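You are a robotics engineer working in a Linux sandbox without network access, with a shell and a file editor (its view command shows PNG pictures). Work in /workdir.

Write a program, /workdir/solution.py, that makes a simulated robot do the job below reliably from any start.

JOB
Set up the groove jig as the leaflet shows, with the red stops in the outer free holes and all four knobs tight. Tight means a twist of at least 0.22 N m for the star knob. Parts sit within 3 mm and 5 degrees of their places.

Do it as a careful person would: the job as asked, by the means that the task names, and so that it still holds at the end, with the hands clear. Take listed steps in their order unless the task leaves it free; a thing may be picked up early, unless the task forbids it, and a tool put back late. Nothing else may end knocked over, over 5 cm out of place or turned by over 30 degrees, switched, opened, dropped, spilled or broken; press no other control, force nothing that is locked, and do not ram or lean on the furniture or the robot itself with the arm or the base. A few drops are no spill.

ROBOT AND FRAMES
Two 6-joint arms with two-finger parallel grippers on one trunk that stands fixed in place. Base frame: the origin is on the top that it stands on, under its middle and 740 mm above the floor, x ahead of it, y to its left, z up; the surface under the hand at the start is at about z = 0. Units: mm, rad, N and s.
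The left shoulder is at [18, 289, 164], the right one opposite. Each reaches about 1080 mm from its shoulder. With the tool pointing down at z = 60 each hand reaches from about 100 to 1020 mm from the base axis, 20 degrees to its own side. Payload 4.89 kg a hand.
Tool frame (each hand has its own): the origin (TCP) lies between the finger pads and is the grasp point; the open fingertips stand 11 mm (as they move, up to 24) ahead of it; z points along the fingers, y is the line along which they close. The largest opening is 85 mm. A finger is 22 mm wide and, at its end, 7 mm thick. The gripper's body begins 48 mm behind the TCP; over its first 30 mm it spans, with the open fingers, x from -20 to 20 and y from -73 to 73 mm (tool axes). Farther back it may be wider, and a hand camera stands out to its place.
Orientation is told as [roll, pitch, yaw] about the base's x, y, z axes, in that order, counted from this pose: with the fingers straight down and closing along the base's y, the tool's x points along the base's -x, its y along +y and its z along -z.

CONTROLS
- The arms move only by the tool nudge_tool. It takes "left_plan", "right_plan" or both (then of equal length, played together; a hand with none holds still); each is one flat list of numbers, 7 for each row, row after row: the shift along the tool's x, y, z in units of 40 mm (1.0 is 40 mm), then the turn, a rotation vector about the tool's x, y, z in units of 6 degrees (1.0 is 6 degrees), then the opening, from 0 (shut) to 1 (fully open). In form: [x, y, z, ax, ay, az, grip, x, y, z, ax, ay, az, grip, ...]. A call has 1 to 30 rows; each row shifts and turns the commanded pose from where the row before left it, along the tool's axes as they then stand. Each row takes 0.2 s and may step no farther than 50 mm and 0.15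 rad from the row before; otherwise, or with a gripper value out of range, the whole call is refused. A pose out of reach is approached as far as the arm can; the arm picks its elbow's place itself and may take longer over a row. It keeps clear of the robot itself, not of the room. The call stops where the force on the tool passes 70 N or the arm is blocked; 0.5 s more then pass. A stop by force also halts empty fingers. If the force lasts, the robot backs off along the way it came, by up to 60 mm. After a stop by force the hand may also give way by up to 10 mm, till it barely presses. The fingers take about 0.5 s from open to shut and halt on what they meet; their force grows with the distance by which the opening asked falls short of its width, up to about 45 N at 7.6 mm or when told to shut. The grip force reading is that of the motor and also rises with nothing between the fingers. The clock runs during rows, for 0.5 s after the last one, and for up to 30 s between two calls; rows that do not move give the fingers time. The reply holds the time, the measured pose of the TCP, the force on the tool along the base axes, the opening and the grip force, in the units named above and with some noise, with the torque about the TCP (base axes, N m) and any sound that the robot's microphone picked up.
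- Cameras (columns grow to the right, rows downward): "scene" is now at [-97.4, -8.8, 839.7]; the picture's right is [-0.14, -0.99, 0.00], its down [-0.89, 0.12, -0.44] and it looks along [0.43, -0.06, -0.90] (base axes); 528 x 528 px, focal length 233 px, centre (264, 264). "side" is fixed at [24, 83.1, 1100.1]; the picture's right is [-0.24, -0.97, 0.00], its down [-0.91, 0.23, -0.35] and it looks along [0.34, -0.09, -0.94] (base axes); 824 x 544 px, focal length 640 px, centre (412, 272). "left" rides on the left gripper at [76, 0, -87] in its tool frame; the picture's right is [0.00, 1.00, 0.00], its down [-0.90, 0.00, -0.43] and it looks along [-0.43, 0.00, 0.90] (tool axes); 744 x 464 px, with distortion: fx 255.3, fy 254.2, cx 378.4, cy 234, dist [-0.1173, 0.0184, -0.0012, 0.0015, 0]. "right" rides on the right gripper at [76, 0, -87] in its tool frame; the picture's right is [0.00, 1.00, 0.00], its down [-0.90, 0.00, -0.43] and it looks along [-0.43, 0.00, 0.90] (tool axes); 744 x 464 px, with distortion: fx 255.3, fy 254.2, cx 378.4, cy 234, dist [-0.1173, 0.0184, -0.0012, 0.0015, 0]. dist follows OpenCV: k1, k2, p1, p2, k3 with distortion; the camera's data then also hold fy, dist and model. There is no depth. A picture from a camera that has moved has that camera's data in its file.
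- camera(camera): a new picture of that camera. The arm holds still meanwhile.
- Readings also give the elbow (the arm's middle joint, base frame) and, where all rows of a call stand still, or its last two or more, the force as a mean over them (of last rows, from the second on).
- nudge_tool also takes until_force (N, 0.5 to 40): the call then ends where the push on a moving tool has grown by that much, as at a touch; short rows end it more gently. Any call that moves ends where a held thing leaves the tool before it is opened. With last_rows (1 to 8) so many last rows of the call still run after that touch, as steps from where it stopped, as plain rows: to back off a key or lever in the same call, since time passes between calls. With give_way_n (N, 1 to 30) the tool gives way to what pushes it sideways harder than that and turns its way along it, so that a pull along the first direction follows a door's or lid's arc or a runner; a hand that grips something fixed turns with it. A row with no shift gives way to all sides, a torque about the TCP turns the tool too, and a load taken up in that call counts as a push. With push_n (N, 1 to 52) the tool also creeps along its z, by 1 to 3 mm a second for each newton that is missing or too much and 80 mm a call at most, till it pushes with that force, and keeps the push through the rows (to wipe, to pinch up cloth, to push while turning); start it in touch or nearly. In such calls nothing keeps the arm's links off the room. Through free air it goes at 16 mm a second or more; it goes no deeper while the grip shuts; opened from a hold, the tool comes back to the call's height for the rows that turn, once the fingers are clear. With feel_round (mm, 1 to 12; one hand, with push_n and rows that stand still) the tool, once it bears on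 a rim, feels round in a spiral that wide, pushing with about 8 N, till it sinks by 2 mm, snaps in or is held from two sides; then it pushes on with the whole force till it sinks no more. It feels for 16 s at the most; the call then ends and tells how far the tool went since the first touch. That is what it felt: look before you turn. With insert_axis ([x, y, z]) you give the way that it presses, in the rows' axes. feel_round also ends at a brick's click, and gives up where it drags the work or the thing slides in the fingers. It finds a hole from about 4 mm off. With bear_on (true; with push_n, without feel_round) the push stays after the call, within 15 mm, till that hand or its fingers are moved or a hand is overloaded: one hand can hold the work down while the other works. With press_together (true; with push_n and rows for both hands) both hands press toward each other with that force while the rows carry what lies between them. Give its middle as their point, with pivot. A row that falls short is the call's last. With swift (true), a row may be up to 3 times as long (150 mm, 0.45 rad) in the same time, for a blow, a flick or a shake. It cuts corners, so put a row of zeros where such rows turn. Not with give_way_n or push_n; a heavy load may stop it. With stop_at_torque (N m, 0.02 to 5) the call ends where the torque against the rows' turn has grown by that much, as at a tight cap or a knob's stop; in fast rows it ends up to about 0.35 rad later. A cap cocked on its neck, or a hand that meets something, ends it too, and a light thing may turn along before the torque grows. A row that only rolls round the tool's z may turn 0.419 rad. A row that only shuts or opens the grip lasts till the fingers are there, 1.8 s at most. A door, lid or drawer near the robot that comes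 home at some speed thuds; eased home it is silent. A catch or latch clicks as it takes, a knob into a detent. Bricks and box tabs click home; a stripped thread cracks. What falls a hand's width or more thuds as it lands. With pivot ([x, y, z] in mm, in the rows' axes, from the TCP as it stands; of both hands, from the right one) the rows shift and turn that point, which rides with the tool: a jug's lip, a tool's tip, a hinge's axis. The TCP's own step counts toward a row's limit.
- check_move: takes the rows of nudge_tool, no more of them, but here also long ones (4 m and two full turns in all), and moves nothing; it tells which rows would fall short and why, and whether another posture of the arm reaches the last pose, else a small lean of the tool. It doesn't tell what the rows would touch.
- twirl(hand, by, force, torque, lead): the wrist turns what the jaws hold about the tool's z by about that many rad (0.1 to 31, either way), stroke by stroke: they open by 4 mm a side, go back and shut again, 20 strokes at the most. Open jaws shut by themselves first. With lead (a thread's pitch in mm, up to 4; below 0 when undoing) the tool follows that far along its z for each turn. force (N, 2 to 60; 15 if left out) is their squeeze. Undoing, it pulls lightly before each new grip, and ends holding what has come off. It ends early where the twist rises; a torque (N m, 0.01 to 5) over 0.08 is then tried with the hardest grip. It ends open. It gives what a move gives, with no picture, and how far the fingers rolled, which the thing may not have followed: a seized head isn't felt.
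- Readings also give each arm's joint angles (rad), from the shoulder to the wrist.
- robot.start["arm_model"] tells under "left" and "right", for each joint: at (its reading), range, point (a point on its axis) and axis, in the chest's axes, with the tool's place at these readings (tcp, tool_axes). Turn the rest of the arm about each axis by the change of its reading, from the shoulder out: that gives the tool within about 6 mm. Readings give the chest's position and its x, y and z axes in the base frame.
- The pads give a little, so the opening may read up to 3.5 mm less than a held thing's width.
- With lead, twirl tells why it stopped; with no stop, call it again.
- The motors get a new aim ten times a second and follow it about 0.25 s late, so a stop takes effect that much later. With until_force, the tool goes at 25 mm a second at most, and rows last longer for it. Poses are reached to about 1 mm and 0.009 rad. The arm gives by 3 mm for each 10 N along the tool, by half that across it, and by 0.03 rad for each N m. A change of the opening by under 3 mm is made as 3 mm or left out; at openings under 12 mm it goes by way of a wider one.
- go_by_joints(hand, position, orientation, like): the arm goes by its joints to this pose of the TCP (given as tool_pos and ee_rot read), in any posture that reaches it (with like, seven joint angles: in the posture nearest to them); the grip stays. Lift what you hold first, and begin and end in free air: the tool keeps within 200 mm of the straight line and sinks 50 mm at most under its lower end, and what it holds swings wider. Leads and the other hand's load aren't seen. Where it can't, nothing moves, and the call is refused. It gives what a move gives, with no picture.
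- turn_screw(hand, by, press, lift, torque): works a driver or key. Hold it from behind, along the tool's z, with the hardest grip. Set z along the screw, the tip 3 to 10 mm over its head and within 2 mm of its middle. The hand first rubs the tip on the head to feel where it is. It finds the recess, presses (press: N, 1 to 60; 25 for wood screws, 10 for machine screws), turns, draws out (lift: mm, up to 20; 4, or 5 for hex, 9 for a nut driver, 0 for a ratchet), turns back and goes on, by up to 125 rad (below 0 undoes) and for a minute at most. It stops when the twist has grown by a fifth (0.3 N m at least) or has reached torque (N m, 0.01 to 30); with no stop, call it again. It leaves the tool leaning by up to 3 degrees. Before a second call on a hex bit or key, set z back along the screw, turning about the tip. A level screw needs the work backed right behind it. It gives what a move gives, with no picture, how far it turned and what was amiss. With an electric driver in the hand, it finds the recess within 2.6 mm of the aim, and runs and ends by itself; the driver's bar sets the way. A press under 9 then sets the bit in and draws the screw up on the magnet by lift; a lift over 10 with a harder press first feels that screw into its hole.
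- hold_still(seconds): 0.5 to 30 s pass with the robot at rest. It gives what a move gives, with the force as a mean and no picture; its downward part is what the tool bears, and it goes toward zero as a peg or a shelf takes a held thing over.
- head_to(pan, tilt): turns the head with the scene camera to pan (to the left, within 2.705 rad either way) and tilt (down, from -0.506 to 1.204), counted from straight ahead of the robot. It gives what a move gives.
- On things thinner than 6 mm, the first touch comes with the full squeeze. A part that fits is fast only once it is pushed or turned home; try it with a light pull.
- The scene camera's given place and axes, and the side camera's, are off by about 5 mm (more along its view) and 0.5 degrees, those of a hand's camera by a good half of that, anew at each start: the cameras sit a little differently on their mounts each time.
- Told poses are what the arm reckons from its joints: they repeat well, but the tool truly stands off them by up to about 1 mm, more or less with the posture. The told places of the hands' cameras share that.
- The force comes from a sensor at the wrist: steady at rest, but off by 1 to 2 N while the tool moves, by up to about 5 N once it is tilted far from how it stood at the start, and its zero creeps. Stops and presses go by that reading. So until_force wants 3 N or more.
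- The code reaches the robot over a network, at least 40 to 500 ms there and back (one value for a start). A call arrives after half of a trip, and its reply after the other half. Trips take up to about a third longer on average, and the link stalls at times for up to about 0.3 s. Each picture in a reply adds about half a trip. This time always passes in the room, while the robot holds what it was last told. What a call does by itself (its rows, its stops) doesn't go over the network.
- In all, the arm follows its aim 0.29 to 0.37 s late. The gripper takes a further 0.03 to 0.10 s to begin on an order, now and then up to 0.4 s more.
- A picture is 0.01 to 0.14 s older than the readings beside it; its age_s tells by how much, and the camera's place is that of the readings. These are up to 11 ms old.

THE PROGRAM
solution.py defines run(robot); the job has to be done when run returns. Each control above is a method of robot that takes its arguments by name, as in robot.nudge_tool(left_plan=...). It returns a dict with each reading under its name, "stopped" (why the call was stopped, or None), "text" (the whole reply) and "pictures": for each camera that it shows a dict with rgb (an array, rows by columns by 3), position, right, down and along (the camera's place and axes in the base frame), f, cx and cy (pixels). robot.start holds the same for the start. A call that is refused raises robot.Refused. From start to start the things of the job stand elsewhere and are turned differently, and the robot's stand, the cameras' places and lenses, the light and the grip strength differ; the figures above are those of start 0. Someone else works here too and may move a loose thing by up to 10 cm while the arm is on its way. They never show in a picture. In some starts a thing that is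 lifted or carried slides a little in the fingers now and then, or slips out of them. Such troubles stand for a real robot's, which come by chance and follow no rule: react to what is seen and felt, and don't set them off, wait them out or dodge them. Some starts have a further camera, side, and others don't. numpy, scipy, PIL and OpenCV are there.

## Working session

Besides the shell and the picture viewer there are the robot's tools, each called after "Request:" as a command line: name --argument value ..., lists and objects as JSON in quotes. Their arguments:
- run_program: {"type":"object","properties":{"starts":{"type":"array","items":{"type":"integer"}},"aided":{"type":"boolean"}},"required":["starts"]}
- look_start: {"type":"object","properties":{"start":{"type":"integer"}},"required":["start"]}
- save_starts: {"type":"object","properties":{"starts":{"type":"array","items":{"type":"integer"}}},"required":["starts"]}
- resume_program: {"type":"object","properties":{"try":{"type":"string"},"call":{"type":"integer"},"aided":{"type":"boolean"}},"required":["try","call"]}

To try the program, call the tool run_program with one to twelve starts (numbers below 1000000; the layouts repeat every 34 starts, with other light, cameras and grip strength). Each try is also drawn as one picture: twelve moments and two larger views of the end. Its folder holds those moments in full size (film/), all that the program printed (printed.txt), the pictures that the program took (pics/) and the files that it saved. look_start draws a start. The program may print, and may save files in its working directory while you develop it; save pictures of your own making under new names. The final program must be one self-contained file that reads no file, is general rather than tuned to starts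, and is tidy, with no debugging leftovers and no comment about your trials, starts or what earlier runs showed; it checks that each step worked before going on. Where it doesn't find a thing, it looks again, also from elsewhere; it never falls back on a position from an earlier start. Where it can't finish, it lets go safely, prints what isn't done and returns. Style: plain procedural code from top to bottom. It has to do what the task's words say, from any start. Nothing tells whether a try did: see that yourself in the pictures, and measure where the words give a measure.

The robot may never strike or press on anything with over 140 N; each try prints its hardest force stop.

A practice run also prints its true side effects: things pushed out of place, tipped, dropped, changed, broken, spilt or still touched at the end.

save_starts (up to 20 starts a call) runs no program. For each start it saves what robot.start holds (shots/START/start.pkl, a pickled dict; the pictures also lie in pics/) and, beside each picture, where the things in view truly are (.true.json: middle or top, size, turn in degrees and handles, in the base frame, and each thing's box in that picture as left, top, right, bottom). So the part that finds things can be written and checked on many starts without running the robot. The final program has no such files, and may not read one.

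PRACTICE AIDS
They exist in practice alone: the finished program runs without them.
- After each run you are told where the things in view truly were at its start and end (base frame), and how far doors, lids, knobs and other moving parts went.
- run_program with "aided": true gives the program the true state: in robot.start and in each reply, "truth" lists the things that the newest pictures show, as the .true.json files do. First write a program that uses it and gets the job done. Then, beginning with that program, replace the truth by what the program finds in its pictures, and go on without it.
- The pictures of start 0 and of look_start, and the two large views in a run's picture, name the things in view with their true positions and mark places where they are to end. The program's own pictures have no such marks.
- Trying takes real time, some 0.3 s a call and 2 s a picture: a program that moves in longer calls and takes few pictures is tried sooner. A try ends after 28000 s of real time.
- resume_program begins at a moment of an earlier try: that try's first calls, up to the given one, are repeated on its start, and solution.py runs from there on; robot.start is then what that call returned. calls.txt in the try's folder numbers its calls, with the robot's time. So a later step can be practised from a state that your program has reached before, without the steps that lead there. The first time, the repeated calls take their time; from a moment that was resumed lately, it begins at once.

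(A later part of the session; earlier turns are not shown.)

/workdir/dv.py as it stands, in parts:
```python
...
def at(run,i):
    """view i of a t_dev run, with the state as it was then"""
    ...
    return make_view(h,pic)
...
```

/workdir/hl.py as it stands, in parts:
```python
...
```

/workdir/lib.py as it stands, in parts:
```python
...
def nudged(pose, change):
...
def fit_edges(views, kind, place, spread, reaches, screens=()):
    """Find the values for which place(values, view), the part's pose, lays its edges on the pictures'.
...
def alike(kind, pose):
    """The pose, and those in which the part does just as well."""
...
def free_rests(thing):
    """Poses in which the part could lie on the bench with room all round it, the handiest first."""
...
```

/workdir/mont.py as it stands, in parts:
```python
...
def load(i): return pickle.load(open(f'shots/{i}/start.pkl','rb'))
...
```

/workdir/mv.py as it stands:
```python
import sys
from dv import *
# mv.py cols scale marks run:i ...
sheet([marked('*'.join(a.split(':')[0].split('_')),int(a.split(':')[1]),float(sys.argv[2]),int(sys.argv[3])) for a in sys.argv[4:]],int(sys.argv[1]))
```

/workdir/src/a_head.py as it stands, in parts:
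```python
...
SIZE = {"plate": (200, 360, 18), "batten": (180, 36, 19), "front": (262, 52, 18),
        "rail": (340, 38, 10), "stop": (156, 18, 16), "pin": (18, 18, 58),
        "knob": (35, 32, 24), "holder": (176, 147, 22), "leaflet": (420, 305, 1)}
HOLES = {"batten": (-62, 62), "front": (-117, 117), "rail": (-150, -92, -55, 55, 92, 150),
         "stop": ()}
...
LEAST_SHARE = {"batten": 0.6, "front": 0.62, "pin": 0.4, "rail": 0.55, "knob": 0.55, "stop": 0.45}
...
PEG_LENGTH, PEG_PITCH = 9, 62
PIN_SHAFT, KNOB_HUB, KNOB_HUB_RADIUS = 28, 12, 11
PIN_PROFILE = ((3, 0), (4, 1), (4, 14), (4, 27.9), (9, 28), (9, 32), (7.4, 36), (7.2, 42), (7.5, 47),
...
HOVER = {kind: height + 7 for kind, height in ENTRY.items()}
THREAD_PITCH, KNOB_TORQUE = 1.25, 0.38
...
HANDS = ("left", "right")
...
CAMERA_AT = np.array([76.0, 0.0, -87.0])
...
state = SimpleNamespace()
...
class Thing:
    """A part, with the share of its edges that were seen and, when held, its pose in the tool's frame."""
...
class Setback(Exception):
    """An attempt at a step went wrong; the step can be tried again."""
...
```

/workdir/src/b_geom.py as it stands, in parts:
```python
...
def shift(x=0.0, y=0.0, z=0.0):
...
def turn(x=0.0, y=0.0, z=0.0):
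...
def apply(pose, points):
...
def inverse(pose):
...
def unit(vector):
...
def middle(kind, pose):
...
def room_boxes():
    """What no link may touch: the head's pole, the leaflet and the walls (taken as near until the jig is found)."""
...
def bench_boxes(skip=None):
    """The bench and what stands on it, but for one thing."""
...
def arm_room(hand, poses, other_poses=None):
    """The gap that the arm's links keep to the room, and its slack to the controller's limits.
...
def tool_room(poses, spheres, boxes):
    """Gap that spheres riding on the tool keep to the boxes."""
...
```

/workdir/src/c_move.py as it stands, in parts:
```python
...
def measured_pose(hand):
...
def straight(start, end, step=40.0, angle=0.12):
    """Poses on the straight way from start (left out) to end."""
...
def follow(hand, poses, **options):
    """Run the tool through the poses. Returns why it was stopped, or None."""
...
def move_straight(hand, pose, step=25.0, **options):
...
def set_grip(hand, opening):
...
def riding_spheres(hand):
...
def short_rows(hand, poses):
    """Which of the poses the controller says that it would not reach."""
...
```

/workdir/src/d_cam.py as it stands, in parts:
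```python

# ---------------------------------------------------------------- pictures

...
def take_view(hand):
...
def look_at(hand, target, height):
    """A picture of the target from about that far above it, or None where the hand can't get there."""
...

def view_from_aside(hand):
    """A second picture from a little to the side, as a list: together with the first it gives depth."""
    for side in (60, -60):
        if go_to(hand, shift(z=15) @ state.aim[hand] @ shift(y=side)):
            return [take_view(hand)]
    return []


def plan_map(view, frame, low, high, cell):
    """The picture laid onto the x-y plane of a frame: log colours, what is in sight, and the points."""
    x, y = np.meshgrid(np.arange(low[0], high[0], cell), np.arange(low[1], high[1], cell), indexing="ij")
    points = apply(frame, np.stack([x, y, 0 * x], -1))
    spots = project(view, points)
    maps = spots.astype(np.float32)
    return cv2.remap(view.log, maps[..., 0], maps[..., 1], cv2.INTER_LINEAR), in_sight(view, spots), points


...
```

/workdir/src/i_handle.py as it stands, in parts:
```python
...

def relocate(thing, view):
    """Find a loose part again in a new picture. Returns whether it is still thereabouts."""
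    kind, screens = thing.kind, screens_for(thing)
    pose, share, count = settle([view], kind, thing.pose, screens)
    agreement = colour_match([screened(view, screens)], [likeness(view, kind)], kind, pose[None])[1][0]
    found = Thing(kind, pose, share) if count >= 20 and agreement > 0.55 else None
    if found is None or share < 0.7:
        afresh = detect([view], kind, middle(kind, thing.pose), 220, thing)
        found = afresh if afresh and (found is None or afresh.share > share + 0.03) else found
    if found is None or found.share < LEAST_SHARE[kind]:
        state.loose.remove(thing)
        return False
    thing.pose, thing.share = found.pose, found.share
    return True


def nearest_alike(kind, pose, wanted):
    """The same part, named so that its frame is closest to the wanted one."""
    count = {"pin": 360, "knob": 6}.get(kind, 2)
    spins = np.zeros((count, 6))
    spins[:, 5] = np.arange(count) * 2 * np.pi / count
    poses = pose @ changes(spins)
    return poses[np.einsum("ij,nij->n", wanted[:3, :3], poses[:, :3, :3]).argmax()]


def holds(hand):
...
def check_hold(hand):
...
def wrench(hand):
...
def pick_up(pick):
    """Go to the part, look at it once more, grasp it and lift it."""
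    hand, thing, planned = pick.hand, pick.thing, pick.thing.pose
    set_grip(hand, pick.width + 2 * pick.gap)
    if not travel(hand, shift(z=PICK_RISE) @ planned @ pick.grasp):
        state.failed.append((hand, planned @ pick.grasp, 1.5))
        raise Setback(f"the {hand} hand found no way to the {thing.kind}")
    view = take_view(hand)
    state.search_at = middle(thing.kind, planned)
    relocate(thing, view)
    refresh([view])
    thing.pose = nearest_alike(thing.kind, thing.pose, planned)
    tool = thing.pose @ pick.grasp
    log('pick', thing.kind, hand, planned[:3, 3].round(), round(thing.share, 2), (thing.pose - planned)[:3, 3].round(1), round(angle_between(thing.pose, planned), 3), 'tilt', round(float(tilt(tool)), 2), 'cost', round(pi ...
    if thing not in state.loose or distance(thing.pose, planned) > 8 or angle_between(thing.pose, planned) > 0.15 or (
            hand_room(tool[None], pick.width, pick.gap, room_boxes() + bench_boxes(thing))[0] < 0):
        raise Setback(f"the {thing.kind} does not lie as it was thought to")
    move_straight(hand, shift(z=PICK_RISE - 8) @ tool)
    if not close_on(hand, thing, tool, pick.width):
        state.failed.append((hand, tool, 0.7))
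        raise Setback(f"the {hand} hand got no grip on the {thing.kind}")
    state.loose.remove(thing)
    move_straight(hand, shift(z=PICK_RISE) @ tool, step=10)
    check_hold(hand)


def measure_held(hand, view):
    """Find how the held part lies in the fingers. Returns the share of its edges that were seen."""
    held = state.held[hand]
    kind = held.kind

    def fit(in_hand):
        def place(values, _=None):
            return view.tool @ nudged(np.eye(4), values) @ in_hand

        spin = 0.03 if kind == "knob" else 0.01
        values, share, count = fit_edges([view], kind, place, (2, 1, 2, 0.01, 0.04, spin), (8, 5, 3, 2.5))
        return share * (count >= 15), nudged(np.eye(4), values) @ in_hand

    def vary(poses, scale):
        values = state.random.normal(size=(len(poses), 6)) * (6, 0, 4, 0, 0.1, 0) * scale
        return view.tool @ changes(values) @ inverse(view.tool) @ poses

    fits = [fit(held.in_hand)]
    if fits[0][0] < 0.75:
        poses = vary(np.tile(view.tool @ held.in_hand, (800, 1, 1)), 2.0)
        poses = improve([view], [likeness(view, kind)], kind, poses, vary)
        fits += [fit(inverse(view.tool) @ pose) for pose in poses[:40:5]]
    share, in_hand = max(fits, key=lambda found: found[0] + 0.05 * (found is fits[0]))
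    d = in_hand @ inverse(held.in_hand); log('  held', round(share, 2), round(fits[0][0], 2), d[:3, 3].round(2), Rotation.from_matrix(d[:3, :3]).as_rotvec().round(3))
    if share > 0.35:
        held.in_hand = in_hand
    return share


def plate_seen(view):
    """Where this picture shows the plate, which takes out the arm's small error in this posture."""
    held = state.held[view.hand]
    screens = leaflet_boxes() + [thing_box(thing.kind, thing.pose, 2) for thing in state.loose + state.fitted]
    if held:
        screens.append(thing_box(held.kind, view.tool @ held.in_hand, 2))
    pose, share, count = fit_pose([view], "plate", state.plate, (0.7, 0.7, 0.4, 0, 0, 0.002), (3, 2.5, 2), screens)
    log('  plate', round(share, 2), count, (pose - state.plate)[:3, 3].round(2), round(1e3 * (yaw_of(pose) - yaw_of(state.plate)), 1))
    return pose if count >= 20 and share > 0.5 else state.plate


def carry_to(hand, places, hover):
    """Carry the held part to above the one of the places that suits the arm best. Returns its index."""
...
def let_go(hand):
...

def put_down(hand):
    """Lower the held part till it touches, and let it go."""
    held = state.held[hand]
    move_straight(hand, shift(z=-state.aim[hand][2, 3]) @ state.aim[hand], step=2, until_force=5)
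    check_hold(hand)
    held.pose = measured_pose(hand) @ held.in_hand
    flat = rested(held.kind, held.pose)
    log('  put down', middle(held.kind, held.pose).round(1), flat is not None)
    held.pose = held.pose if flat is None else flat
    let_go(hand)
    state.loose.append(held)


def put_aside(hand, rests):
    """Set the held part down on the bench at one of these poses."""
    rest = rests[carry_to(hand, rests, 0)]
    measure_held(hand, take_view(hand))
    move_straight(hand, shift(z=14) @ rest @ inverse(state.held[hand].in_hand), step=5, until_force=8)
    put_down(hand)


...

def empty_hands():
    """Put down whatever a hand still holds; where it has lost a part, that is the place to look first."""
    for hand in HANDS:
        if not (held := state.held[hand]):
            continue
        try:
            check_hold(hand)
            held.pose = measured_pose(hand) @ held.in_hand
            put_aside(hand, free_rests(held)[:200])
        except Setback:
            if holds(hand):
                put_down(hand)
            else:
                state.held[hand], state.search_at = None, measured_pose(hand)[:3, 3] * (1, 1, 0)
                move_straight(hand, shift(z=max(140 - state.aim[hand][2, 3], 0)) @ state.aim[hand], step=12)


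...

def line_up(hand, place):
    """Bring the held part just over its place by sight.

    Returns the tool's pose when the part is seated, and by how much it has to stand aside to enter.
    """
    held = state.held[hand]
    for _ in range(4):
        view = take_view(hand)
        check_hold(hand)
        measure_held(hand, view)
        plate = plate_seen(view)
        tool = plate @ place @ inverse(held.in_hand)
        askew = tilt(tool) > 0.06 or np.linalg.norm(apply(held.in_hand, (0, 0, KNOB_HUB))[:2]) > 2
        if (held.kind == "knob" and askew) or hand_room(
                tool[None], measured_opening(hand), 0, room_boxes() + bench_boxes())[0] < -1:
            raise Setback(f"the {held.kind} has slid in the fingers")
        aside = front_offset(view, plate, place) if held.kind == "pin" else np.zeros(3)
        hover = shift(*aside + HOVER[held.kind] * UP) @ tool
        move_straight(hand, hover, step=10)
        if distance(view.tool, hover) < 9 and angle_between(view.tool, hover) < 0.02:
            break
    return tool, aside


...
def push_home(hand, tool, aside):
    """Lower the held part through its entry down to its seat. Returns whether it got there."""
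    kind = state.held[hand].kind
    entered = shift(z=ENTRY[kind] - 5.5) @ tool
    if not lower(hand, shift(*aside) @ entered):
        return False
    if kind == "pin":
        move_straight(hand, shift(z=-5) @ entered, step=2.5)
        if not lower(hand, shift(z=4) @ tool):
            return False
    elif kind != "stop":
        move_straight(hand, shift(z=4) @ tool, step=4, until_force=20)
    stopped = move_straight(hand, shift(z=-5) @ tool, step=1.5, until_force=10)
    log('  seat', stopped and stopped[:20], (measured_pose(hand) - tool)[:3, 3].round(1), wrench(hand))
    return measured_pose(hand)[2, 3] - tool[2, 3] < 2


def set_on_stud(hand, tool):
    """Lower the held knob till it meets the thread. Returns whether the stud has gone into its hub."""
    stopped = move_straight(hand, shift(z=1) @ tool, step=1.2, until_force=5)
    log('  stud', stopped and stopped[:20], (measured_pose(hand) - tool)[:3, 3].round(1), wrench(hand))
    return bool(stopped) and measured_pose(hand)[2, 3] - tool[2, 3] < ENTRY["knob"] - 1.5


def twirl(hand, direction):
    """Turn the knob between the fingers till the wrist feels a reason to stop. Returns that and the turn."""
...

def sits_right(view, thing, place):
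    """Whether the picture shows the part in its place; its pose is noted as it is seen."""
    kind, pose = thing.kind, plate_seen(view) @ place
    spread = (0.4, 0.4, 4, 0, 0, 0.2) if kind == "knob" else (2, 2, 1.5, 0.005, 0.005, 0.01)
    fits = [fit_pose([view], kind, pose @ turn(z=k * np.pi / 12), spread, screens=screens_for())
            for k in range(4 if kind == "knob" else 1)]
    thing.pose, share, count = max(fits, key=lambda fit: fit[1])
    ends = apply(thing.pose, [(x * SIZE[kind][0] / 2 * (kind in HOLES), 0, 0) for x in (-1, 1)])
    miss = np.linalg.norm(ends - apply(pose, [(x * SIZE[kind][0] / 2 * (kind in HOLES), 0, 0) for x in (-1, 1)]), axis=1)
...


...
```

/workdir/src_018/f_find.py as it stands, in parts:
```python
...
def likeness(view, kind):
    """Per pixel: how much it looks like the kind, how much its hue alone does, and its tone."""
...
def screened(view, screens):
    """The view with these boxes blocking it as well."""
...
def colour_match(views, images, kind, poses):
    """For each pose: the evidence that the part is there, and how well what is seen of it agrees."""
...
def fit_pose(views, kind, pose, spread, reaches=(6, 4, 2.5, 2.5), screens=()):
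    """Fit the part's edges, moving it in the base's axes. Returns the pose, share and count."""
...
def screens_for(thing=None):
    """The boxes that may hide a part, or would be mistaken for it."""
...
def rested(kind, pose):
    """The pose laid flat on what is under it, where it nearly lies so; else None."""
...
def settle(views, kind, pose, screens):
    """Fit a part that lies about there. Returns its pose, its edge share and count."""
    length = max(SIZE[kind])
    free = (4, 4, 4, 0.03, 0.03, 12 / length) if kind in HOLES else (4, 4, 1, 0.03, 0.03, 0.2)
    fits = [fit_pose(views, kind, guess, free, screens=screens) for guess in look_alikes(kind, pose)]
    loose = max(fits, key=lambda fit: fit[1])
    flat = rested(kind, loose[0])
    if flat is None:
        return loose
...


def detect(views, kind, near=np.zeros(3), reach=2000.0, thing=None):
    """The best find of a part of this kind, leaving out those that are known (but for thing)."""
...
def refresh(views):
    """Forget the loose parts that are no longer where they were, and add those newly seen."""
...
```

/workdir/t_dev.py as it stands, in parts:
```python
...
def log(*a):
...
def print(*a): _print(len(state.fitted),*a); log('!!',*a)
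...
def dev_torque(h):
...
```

```bash
cd /workdir && ls runs | tail -12; cat runs/018_start102/log.txt | cut -c1-200 | tail -75
```

```text
013_start59
014_start59
015_start59
016_start59
017_start59
018_start102
018_start104
018_start106
018_start110
018_start117
018_start123
019_start0
# 234 knob t=508 real=457 [view 50]
pick knob right [ 449. -462.    0.] 0.87 [-0.4  0.4 -0. ] 0.013 tilt 0.0 cost 0.01
  grasp 31.9 [ 0.6  1.  -0.7] [0.2, 0.4, -0.3] [view 51]
  held 0.65 0.65 [-0.47 -0.59  0.45] [ 0.001 -0.001 -0.   ]
  plate 1.0 4 [-0.   -0.09 -0.01] 0.0 [view 52]
  held 0.69 0.69 [-0.12 -0.1   0.44] [ 0.    -0.002 -0.001]
  plate 1.0 6 [-0.   -0.12 -0.02] 0.0
  stud stopped in row 11 (r [0.3 0.3 6.6] [-0.2   0.2  -0.8   0.06  0.06  0.03]
  twirl None 17.977 [283.7 124.7  79.8]
  twirl None 15.708 [283.5 124.2  77.4]
  twirl the twist at the wrist rose to the torque asked for 3.979 [283.6 124.2  77.1]
  torque 32.3 0.004:-0.20 0.011:0.12 0.028:0.26 0.045:0.37 0.065:0.15 0.084:0.47 [view 53]
  plate 1.0 21 [-0.34 -0.02 -0.  ] 0.2
  seated 0.87 41 [ 0.05 -0.03 -0.31] [0.3 0.3]
# 264 knob t=712 real=611 [view 54]
pick knob left [ 276. -409.    0.] 0.87 [-0.3 -0.  -0. ] 0.003 tilt 0.0 cost 1.37
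  grasp 32.3 [ 0.6 -0.8  1. ] [1.1, 0.3, 1.0] [view 55]
  held 0.76 0.76 [-0.61 -0.42  0.44] [ 0.001 -0.003 -0.002]
  plate 1.0 20 [ 0.17 -0.    0.02] -0.1 [view 56]
  held 0.78 0.78 [-0.32  0.37  0.38] [-0.001 -0.004  0.002]
  plate 1.0 19 [ 0.16 -0.    0.03] -0.1
  stud stopped in row 11 (l [ 0.5 -0.5  6.7] [ 1.2   0.5   1.1  -0.12  0.15 -0.03]
  twirl None 18.151 [ 408.1 -176.1   82.6]
  twirl None 15.708 [ 408.  -176.1   80.8]
  twirl the twist at the wrist rose to the torque asked for 3.979 [ 407.7 -175.7   79.8] [view 57]
  plate 1.0 33 [0.24 0.2  0.02] -0.1
  seated 0.83 39 [ 0.   -0.05 -0.08] [0.1 0.1]
# 288 knob t=915 real=767 [view 58]
pick knob right [ 209. -522.   -0.] 0.97 [ 1.  -0.3  0. ] 0.027 tilt 0.35 cost 0.58
  grasp 31.9 [ 0.3 -0.8 -0.2] [0.5, 0.3, 0.0] [view 59]
  held 0.89 0.89 [-0.05 -0.5  -0.02] [ 0.    -0.002  0.001]
  put down [ 303.  -569.4   11.8] True [view 60]
pick knob right [ 303. -569.    0.] 0.89 [-0.6 -0.6 -0. ] 0.006 tilt 0.0 cost 0.0
  grasp 31.9 [-0.5 -0.1  0.5] [0.8, 0.9, 0.2] [view 61]
  held 0.64 0.64 [-0.18 -0.53  0.64] [0.    0.002 0.002]
  plate 0.0 0 [0. 0. 0.] 0.0 [view 62]
  held 0.62 0.62 [-0.34 -0.03  0.42] [ 0.    -0.002 -0.001]
  plate 0.0 0 [0. 0. 0.] 0.0
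  stud stopped in row 12 (r [1.  0.4 6.5] [ 1.2   0.9  -0.3   0.    0.09  0.03]
  twirl None 18.5 [ 283.9 -175.7   80.3]
  twirl None 15.708 [ 284.  -175.8   76.4]
  twirl the twist at the wrist rose to the torque asked for 3.543 [ 284.2 -176.1   75.1] [view 63]
  plate 1.0 23 [-0.   -0.13  0.01] 0.0
  seated 0.86 42 [ 0.02 -0.06  0.48] [0.5 0.5]
# 326 stop t=1138 real=930 [view 64]
pick stop right [ 496. -336.   22.] 1.0 [-0.   0.2 -0. ] 0.002 tilt 0.0 cost 0.84
  grasp 18.1 [-0.4  0.   0.5] [0.4, 1.4, 0.2] [view 65]
  held 0.63 0.63 [-0.04 -0.45 -0.77] [ 0.001 -0.013  0.001]
  plate 1.0 34 [-0. -0.  0.] 0.8 [view 66]
  held 0.79 0.79 [-0.71 -0.29  1.41] [ 0.    -0.012 -0.   ]
  plate 1.0 33 [-0.21 -0.    0.02] 0.8
  lower None [ 0.7 -0.4  1. ] [ 2.3   0.5   3.6  -0.11  0.12  0.01]
  lower None [ 0.8 -0.5  0.8] [ 0.7   1.1   3.1  -0.06  0.13  0.07]
  seat stopped in row 6 (ri [ 1.2 -0.6  0.1] [4.7  0.1  1.3  0.04 0.35 0.  ] [view 67]
  plate 1.0 49 [-0.15 -0.02  0.01] 0.7
  seated 1.0 46 [-0.58 -0.05 -0.48] [0.8 0.7]
# 346 stop t=1169 real=963 [view 68]
pick stop right [ 496. -286.   22.] 0.95 [-0.1  0.1 -0. ] 0.003 tilt 0.0 cost 0.82
  grasp 18.1 [0.2 0.7 0.3] [0.0, 0.5, 1.2]
  STOP 354 stopped in row 6 (right hand): the held thing left the tool; the commanded pose is now the measured one
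!! Trying again: the stop slipped out of the right hand.
SEARCH stop [view 69]
s(494,-286,39|1.00|1.00) [view 70]
pick stop right [ 494. -286.   31.] 0.9 [-2.5 -0.2 -3.8] 0.011 tilt 0.01 cost 0.82
  grasp 18.1 [0.1 0.7 0.6] [0.1, 0.6, 0.0] [view 71]
  held 0.47 0.4 [-11.2    0.36  24.64] [-0.001  0.075 -0.002]
  plate 0.0 0 [0. 0. 0.] 0.0 [view 72]
  held 0.5 0.5 [0.36 0.2  0.02] [-0.001  0.007 -0.001]
  plate 0.0 0 [0. 0. 0.] 0.0
  lower None [ 0.5 -0.5 -0.5] [ 0.    0.    0.8  -0.02 -0.01  0.  ]
  seat None [ 0.4 -0.6 -4.5] [ 0.6   0.9  -0.7  -0.09  0.13 -0.01] [view 73]
  plate 1.0 11 [-0.   -0.01  0.01] 0.0
  seated 0.55 30 [-1.13 -1.4  -0.06] [1.7 1.9]
!! The jig is set up, with all four knobs tight.
# 381 end t=1212 real=995
```

```bash
cd /workdir && python3 hl.py 018; grep -n -A3 -B1 "stud" runs/018_start104/log.txt | cut -c1-260 | head -60
```

```text
018_start102 
bR | bR 0.9(0.2,-0.3,-5) | bR 1.0(0.2,0.4,1) | fL 0.9(0.6,-0.1,-4) | pL 0.7(0.1,-0.4,9) | pR 0.8(-0.0,-0.1,1) | 
rL 1.0(0.7,-0.5,0) | rL 1.0(0.4,-0.4,-2) | kR 0.6(-0.3,0.8,0) | kR 0.7(-0.5,0.5,-1) | kL 0.8(-0.6,0.4,-3) | kR 0.9(-0.1,-0.0,-2) | 
kR 0.6(-0.2,0.6,2) | sR 0.6(-0.0,-0.8,-13) 0.8(-0.7,1.4,-12) | sR SLIP | sR 0.5(-11.2,24.6,75)
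018_start104  SLIP | bR 0.9(-0.3,0.1,-3) | bR 1.0(0.3,0.2,-8) | fL 0.9(-0.2,-0.7,-2) | pR 0.7(0.1,-0.3,7) | pR 0.9(0.2,1.1,0) | 
rL 1.0(0.3,-0.5,-6) | rL 1.0(0.2,-0.8,1) | kL 0.7(-0.6,0.5,0) | kL 0.6(-0.1,0.3,-1) | kL 0.6(-0.0,0.4,11) | kR 0.7(-0.4,0.6,2) | 
kL 0.6(0.2,0.4,7) | kR 0.6(-0.5,0.6,0) | sR 1.0(0.2,0.3,-2) | sL | sL 0.9(0.3,0.2,-1)
018_start106 
bR 0.9(0.5,-0.6,2) | bR 1.0(0.1,-0.5,-3) | fL 0.9(0.1,0.2,-2) | pR 0.5(0.1,-0.2,5) | pR 0.7(0.1,-0.0,6) | rL 1.0(0.5,-0.8,-2) | 
rL 1.0(0.9,-0.7,-1) | kR 0.8(-1.9,-1.2,-18) | kL 0.6(-0.5,0.4,-2) | kR SLIP | kR 0.5(-0.6,-0.1,2) | kR 0.8(-2.3,-1.5,-22) | 
kL 0.7(-0.2,0.7,3) | kR | kR 0.6(6.3,-0.1,-381) | kR | kR 0.6(11.9,-7.6,-274) | kR 0.4(4.0,4.3,-196) | 
kR | kR 0.6(-0.0,0.1,-1) 0.6(2.6,-1.7,-212) 0.5(1.4,1.1,10) | kR 0.6(7.0,-0.7,-424) 0.4(5.3,-15.0,288) | kR | kR 0.8(-1.8,-0.6,-16)
018_start110 
bR | bR | bR 0.9(-0.4,0.1,-2) | bR 0.9(0.3,0.2,-6) | fL 0.9(0.8,-0.3,-1) | pR 0.7(0.1,-0.4,9) | 
pR 0.7(-0.3,-0.7,7) | rL 1.0(0.6,-0.5,-1) | rL 1.0(0.2,-0.1,-1) | kR 0.6(-0.5,0.2,-2) | kR 0.6(-0.7,0.2,-4) | kR 0.8(-0.4,0.5,-6) | 
kR 0.6(-0.6,0.6,-3) | kR 0.8(0.3,0.5,0) | kR 0.6(-0.3,0.0,-1) | sR 0.8(-1.2,2.2,-24) 0.6(1.3,-0.3,14) 0.8(0.3,6.8,-133) 0.7(-0.5,-1.8,-15) 0.8(-0.7,-1.6,-16) | sR 1.0(-0.2,-0.4,-9) | sL 0.8(-0.4,0.1,0)
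018_start117 
pR 0.9(-0.2,-0.2,-5) | bR SLIP | bR | bR 0.9(-0.3,-0.4,-6) | bR | bR | 
bR 1.0(1.0,0.1,-9) | fL 0.9(0.8,0.3,1) | pR 0.5(0.4,-0.1,18) | pR 0.6(-0.1,-0.8,-25) | rL 1.0(0.5,2.7,4) | rL 1.0(1.5,0.2,-65) | 
kR 0.7(-0.5,0.5,-3)
018_start123 
bR 0.9(-0.0,-0.3,-3) | bR 1.0(0.2,-0.1,-14) | fL 0.9(0.2,-0.1,-3) | pR 0.6(0.2,-0.1,2) | pR 0.6(-0.1,-0.5,7) | rL 1.0(0.6,-0.6,5) | 
rL 0.9(0.8,-0.4,-1) | kR 0.6(-0.3,0.9,1) | kR 0.6(-0.3,0.3,4) | kR 0.6(0.1,0.6,2) | kR 0.6(-0.1,0.4,4) | kR 0.6(-0.2,0.4,0) | 
kR | kR
93-  plate 0.94 16 [-0.    0.24  0.02] -0.1
94:  stud stopped in row 11 (l [1.3 0.3 6.7] [ 0.4  -0.6   0.5   0.1   0.01 -0.01]
95-  twirl None 18.5 [408.2 224.6  81.6]
96-  twirl None 15.708 [407.6 224.6  78.6]
97-  twirl the twist at the wrist rose to the torque asked for 3.526 [407.5 224.6  78. ] [view 48]
--
106-  plate 1.0 24 [0.19 0.06 0.02] -0.3
107:  stud stopped in row 10 (l [0.  0.4 7.9] [ 0.4  -0.5   0.3   0.13 -0.12 -0.03]
108-  twirl None 18.675 [284.5 224.3  82.1]
109-  twirl None 15.708 [283.9 225.3  79.5]
110-  twirl the twist at the wrist rose to the torque asked for 5.341 [283.8 224.6  78.7]
--
124-  plate 1.0 13 [-0.06 -0.    0.  ] 0.0
125:  stud stopped in row 11 (r [-0.   0.6  7. ] [-0.3   2.5   1.    0.1   0.06 -0.01]
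126-  twirl None 18.326 [408.1 -75.9  81.2]
127-  twirl None 15.708 [408.3 -75.7  78.4]
128-  twirl the twist at the wrist rose to the torque asked for 3.979 [408.2 -75.8  77.2] [view 58]
--
141-  plate 0.0 0 [0. 0. 0.] 0.0
142:  stud stopped in row 10 (r [0.1 1.  7. ] [-0.3   2.8   1.1   0.14  0.08 -0.01]
143-  twirl None 18.151 [284.4 -75.2  80.8]
144-  twirl None 15.708 [284.1 -75.8  77.5]
145-  twirl the twist at the wrist rose to the torque asked for 3.979 [284.  -75.9  76.3] [view 64]
```

```bash
cd /workdir && python3 - <<'EOF'
import re
def sub(f,a,b,cnt=1):
    s=open(f).read(); assert s.count(a)>=1,(f,a); open(f,'w').write(s.replace(a,b,cnt))
def between(f,a,b,new):
    s=open(f).read(); i=s.index(a); j=s.index(b,i) if b else len(s); open(f,'w').write(s[:i]+new+s[j:])
sub('src/a_head.py','PIN_SHAFT, KNOB_HUB, KNOB_HUB_RADIUS = 28, 12, 11','PIN_SHAFT, KNOB_HUB, KNOB_HUB_RADIUS = 28, 13, 11')
between('src/d_cam.py','def view_from_aside','def plan_map','''def two_views(hand):
    """A picture from a little to the side, where there is room, and one from here: together they give depth."""
    here, views = state.aim[hand], []
    for x, y in ((0, 60), (0, -60), (-50, 0), (50, 0)):
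        poses = straight(here, shift(z=15) @ here @ shift(x, y), 25)
        room = tool_room(poses, riding_spheres(hand), room_boxes() + bench_boxes())
        if min(room.min(), arm_room(hand, poses)[0].min()) > 10 and not short_rows(hand, poses):
            follow(hand, poses)
            views.append(take_view(hand))
            move_straight(hand, here)
            break
    return views + [take_view(hand)]


''')
f='src/i_handle.py'
between(f,'def relocate','def nearest_alike','''def relocate(thing, views):
    """Find a loose part again in new pictures; forget it where it is no longer thereabouts."""
    kind, screens = thing.kind, screens_for(thing)
    pose, share, count = settle(views, kind, thing.pose, screens)
    agreement = colour_match([screened(view, screens) for view in views], [likeness(view, kind) for view in views],
                             kind, pose[None])[1][0]
    found = Thing(kind, pose, share) if count >= 20 and agreement > 0.55 else None
    if found is None or share < 0.75:
        afresh = detect(views, kind, middle(kind, thing.pose), 220, thing)
        found = afresh if afresh and (found is None or afresh.share > share + 0.03) else found
    if found is None or found.share < LEAST_SHARE[kind]:
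        state.loose.remove(thing)
    else:
        thing.pose, thing.share = found.pose, found.share


''')
sub(f,'''    view = take_view(hand)
    state.search_at = middle(thing.kind, planned)
    relocate(thing, view)
    refresh([view])
''','''    views = two_views(hand)
    state.search_at = middle(thing.kind, planned)
    relocate(thing, views)
    refresh(views)
''')
between(f,'def measure_held','def plate_seen','''def measure_held(hand, view):
    """Find how the held part lies in the fingers: it may have slid or tipped between the pads."""
    held = state.held[hand]

    def fit(start):
        def place(values, _=None):
            return view.tool @ nudged(np.eye(4), values) @ start

        spin = 0.03 if held.kind == "knob" else 0.01
        values, share, count = fit_edges([view], held.kind, place, (2, 1, 2, 0.01, 0.04, spin), (8, 5, 3, 2.5))
        return share * (count >= 15), nudged(np.eye(4), values) @ start

    share, in_hand = fit(held.in_hand)
    first = share
    if share < 0.75:
        slid_share, slid = max((fit(shift(x, 0, z) @ turn(y=pitch) @ held.in_hand) for (x, z), pitch in product(
            ((0, 0), (3, 3), (-3, -3), (-3, 3), (3, -3)), (0, 0.1, -0.1))), key=lambda found: found[0])
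        if slid_share > share + 0.15:
            share, in_hand = slid_share, slid
    d = in_hand @ inverse(held.in_hand); log('  held', round(share, 2), round(first, 2), d[:3, 3].round(2), Rotation.from_matrix(d[:3, :3]).as_rotvec().round(3))
    if share > 0.4:
        held.in_hand = in_hand


''')
between(f,'def put_down','def put_aside','''def put_down(hand):
    """Lower the held part till it touches and let it go; where it is lost, that is the place to look first."""
    held = state.held[hand]
    if holds(hand):
        move_straight(hand, shift(z=-state.aim[hand][2, 3]) @ state.aim[hand], step=2, until_force=5)
    held.pose = measured_pose(hand) @ held.in_hand
    state.search_at = middle(held.kind, held.pose)
    if holds(hand):
        flat = rested(held.kind, held.pose)
        log('  put down', middle(held.kind, held.pose).round(1), flat is not None)
        held.pose = held.pose if flat is None else flat
        state.loose.append(held)
    let_go(hand)


''')
between(f,'def empty_hands','# ------','''def empty_hands():
    """Put down whatever a hand still holds: on a free spot, or else where it is."""
    for hand in HANDS:
        if held := state.held[hand]:
            try:
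                check_hold(hand)
                held.pose = measured_pose(hand) @ held.in_hand
                put_aside(hand, free_rests(held)[:200])
            except Setback:
                put_down(hand)


''')
sub(f,'''def line_up(hand, place):
    """Bring the held part just over its place by sight.

''','''def line_up(hand, place, nearer):
    """Bring the held part just over its place by sight, taking it to be that much nearer to the camera.

''')
sub(f,'''        tool = plate @ place @ inverse(held.in_hand)
        askew''','''        tool = plate @ place @ inverse(shift(*nearer * unit(CAMERA_AT)) @ held.in_hand)
        askew''')
between(f,'    stopped = move_straight(hand, shift(z=-5) @ tool, step=1.5','def set_on_stud','''    stopped = move_straight(hand, shift(z=-7) @ tool, step=1.5, until_force=10)
    log('  seat', stopped and stopped[:20], (measured_pose(hand) - tool)[:3, 3].round(1), wrench(hand))
    return bool(stopped) and measured_pose(hand)[2, 3] - tool[2, 3] < 3.5


''')
between(f,'def sits_right',None,'''def screw_on(hand):
    """Run the knob down its stud and tighten it; where it binds early, take it off again."""
    why, rolled = twirl(hand, 1)
    if "torque asked for" not in why or rolled * THREAD_PITCH / (2 * np.pi) < 4.5:
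        twirl(hand, -1)
        set_grip(hand, 0)
        move_straight(hand, shift(z=HOVER["knob"]) @ state.aim[hand], step=2, until_force=15)
        raise Setback("the knob did not run down its stud")


def sits_right(views, thing, place):
    """Whether the pictures show the part in its place; its pose is noted as it is seen."""
    kind, pose = thing.kind, plate_seen(views[-1]) @ place
    spread = (2, 2, 4, 0.01, 0.01, 0.01) if kind in HOLES else (1, 1, 4, 0, 0, 0.2)
    fits = [fit_pose(views, kind, pose @ turn(z=k * np.pi / 12), spread, screens=screens_for())
            for k in range(4 if kind == "knob" else 1)]
    thing.pose, share, count = max(fits, key=lambda fit: fit[1])
    ends = [(x * SIZE[kind][0] / 2 * (kind in HOLES), 0, 0) for x in (-1, 1)]
    miss = np.linalg.norm(apply(thing.pose, ends) - apply(pose, ends), axis=1)
    log('  seated', round(share, 2), count, (thing.pose - pose)[:3, 3].round(2), miss.round(1))
    return share > max(LEAST_SHARE[kind], 0.6) and count >= 15 and miss.max() < 2.5


def confirm(hand, thing, place):
    """Check by sight that the part sits in its place, from farther off if need be."""
    state.search_at = (state.plate @ place)[:3, 3]
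    if not (sits_right(two_views(hand), thing, place) or (
            look_at(hand, state.search_at, 200) and sits_right(two_views(hand), thing, place))):
        raise Setback(f"the {thing.kind} does not sit in its place")
    state.fitted.append(thing)


def insert(hand, place):
    """Fit the held part at its place on the plate, let it go and check it.

    One picture tells least about the part's distance from the camera, so later attempts vary that.
    """
    held, places = state.held[hand], alike(state.held[hand].kind, place)
    place = places[carry_to(hand, state.plate @ places, HOVER[held.kind])]
    for nearer in (0, 0, 2.5, -2.5, 5, -5):
        tool, aside = line_up(hand, place, nearer)
        if set_on_stud(hand, tool) if held.kind == "knob" else push_home(hand, tool, aside):
            break
        check_hold(hand)
        move_straight(hand, shift(z=HOVER[held.kind] + tool[2, 3] - state.aim[hand][2, 3]) @ state.aim[hand], step=5)
    else:
        raise Setback(f"the {held.kind} does not go in")
    if held.kind == "knob":
        screw_on(hand)
        dev_torque(hand)
    let_go(hand)
    confirm(hand, held, place)
''')
f='src/f_find.py'
sub(f,'''    loose = max(fits, key=lambda fit: fit[1])
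    flat = rested''','''    loose = fit_pose(views, kind, max(fits, key=lambda fit: fit[1])[0], free, (4, 2.5, 2.5), screens)
    flat = rested''')
sub(f,"else (4, 4, 1, 0.03, 0.03, 0.2)","else (4, 4, len(views), 0.03, 0.03, 0.2)")
EOF
./mk.sh t_dev.py && cat > ev_held.py <<'EOF'
import sys,lib
from dv import *
for d in sorted(glob.glob('runs/%s_*'%sys.argv[1])):
    r=os.path.basename(d); n=len(pickle.load(open(d+'/data3.pkl','rb'))); prev=None; out=[]
    for i in range(n):
        at.__globals__['_D'].setdefault('/workdir/'+d,pickle.load(open(d+'/data3.pkl','rb')) if '/workdir/'+d not in at.__globals__['_D'] else None)
        tag,h,pic,rep,st=at.__globals__['_D']['/workdir/'+d][i]; t=pickle.loads(st)['held'][h]
        if t and not prev:
            v=at(r,i); L=[]; lib.log=lambda *a: L.append(a); measure_held(h,v); a=L[0]
            out.append('%d%s %.2f%s(%.1f,%.1f,%d)'%(i,t['kind'][0],a[1],'' if a[1]==a[2] else '<%.2f'%a[2],a[3][0],a[3][2],a[4][1]*1000))
        prev=t
    print(r,' | '.join(out),flush=True)
EOF
time python3 ev_held.py 018
```

```text
018_start102 19b 0.92(0.2,-0.3,-5) | 23b 0.98(0.2,0.4,1) | 27f 0.91(0.6,-0.1,-4) | 31p 0.72(0.1,-0.4,9) | 35p 0.77(-0.0,-0.1,1) | 39r 0.99(0.7,-0.5,0) | 43r 1.00(0.4,-0.4,-2) | 47k 0.83(0.2,0.6,-4) | 51k 0.90(-0.1,0.3,-3) | 55k 0.88(-0.1,0.1,-6) | 59k 0.88(0.1,-0.1,0) | 61k 0.90(0.1,0.5,1) | 65s 0.88<0.63(2.7,2.0,-98) | 71s 0.62<0.40(-3.3,2.9,95)
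018_start104 18b 0.92(-0.3,0.1,-3) | 22b 0.96(0.3,0.2,-8) | 26f 0.94(-0.2,-0.7,-2) | 30p 0.72(0.1,-0.3,7) | 34p 0.90(0.2,1.1,0) | 38r 0.99(0.3,-0.5,-6) | 42r 0.98(0.2,-0.8,1) | 46k 0.84(-0.4,0.5,-7) | 50k 0.83(-0.1,0.4,-4) | 54k 0.80(0.1,0.7,-2) | 56k 0.86(-0.2,0.7,-3) | 60k 0.82(-0.2,0.8,4) | 62k 0.91(-0.1,0.6,-3) | 66s 0.97(0.2,0.3,-2) | 73s 0.89(0.3,0.2,-1) | 76s 0.94(0.2,0.1,0)
018_start106 18b 0.95(0.5,-0.6,2) | 22b 0.96(0.1,-0.5,-3) | 26f 0.95(0.1,0.2,-2) | 30p 0.51(0.1,-0.2,5) | 34p 0.68(0.1,-0.0,6) | 38r 1.00(0.5,-0.8,-2) | 42r 1.00(0.9,-0.7,-1) | 46k 0.79(-1.0,-2.0,-5) | 49k 0.87(-0.5,0.5,-6) | 54k 0.76(-0.9,0.3,-1) | 56k 0.77(-1.4,-2.5,-7) | 60k 0.83(0.2,0.5,-3) | 70k 0.73(-0.2,0.7,-7) | 74k 0.72(-0.0,0.6,-5) | 76k 0.43<0.00(3.2,3.6,-101) | 80k 0.77(-0.4,0.5,-8) | 84k 0.79(-0.5,0.7,-4) | 88k 0.81(-1.1,-1.2,-5)
018_start110 20b 0.92(-0.4,0.1,-2) | 24b 0.89(0.3,0.2,-6) | 28f 0.88(0.8,-0.3,-1) | 32p 0.69(0.1,-0.4,9) | 36p 0.74(-0.3,-0.7,7) | 40r 1.00(0.6,-0.5,-1) | 44r 1.00(0.2,-0.1,-1) | 48k 0.91(-0.7,0.5,-9) | 52k 0.87(-0.8,0.5,-9) | 56k 0.87(-0.0,0.2,-2) | 58k 0.83(-0.1,0.4,-5) | 62k 0.78(0.5,0.3,2) | 64k 0.85(-0.6,0.3,-5) | 68s 0.75(-1.2,2.2,-24) | 78s 0.97(-0.2,-0.4,-9) | 82s 0.81(-0.4,0.1,0)
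018_start117 18p 0.87(-0.2,-0.2,-5) | 22b 0.90(-0.3,-0.4,-6) | 28b 0.97(1.0,0.1,-9) | 32f 0.86(0.8,0.3,1) | 36p 0.53(0.4,-0.1,18) | 40p 0.62(-0.1,-0.8,-25) | 44r 1.00(0.5,2.7,4) | 48r 0.98(1.5,0.2,-65) | 52k 0.88(-0.1,0.3,-9)
018_start123 18b 0.93(-0.0,-0.3,-3) | 22b 0.97(0.2,-0.1,-14) | 26f 0.93(0.2,-0.1,-3) | 30p 0.60(0.2,-0.1,2) | 34p 0.64(-0.1,-0.5,7) | 38r 0.99(0.6,-0.6,5) | 42r 0.95(0.8,-0.4,-1) | 46k 0.85(-0.1,0.9,-6) | 50k 0.82(-0.6,0.6,-1) | 52k 0.89(-0.3,1.0,-5) | 56k 0.83(-0.3,0.6,2) | 58k 0.85(-0.5,0.7,-7)
real	0m10.331s
user	0m14.909s
sys	0m3.199s
```

```bash
cd /workdir && python3 mv.py 2 1.3 1 018_102:65 018_102:66 018_110:68 018_104:66 && echo ok
```

```text
ok
```

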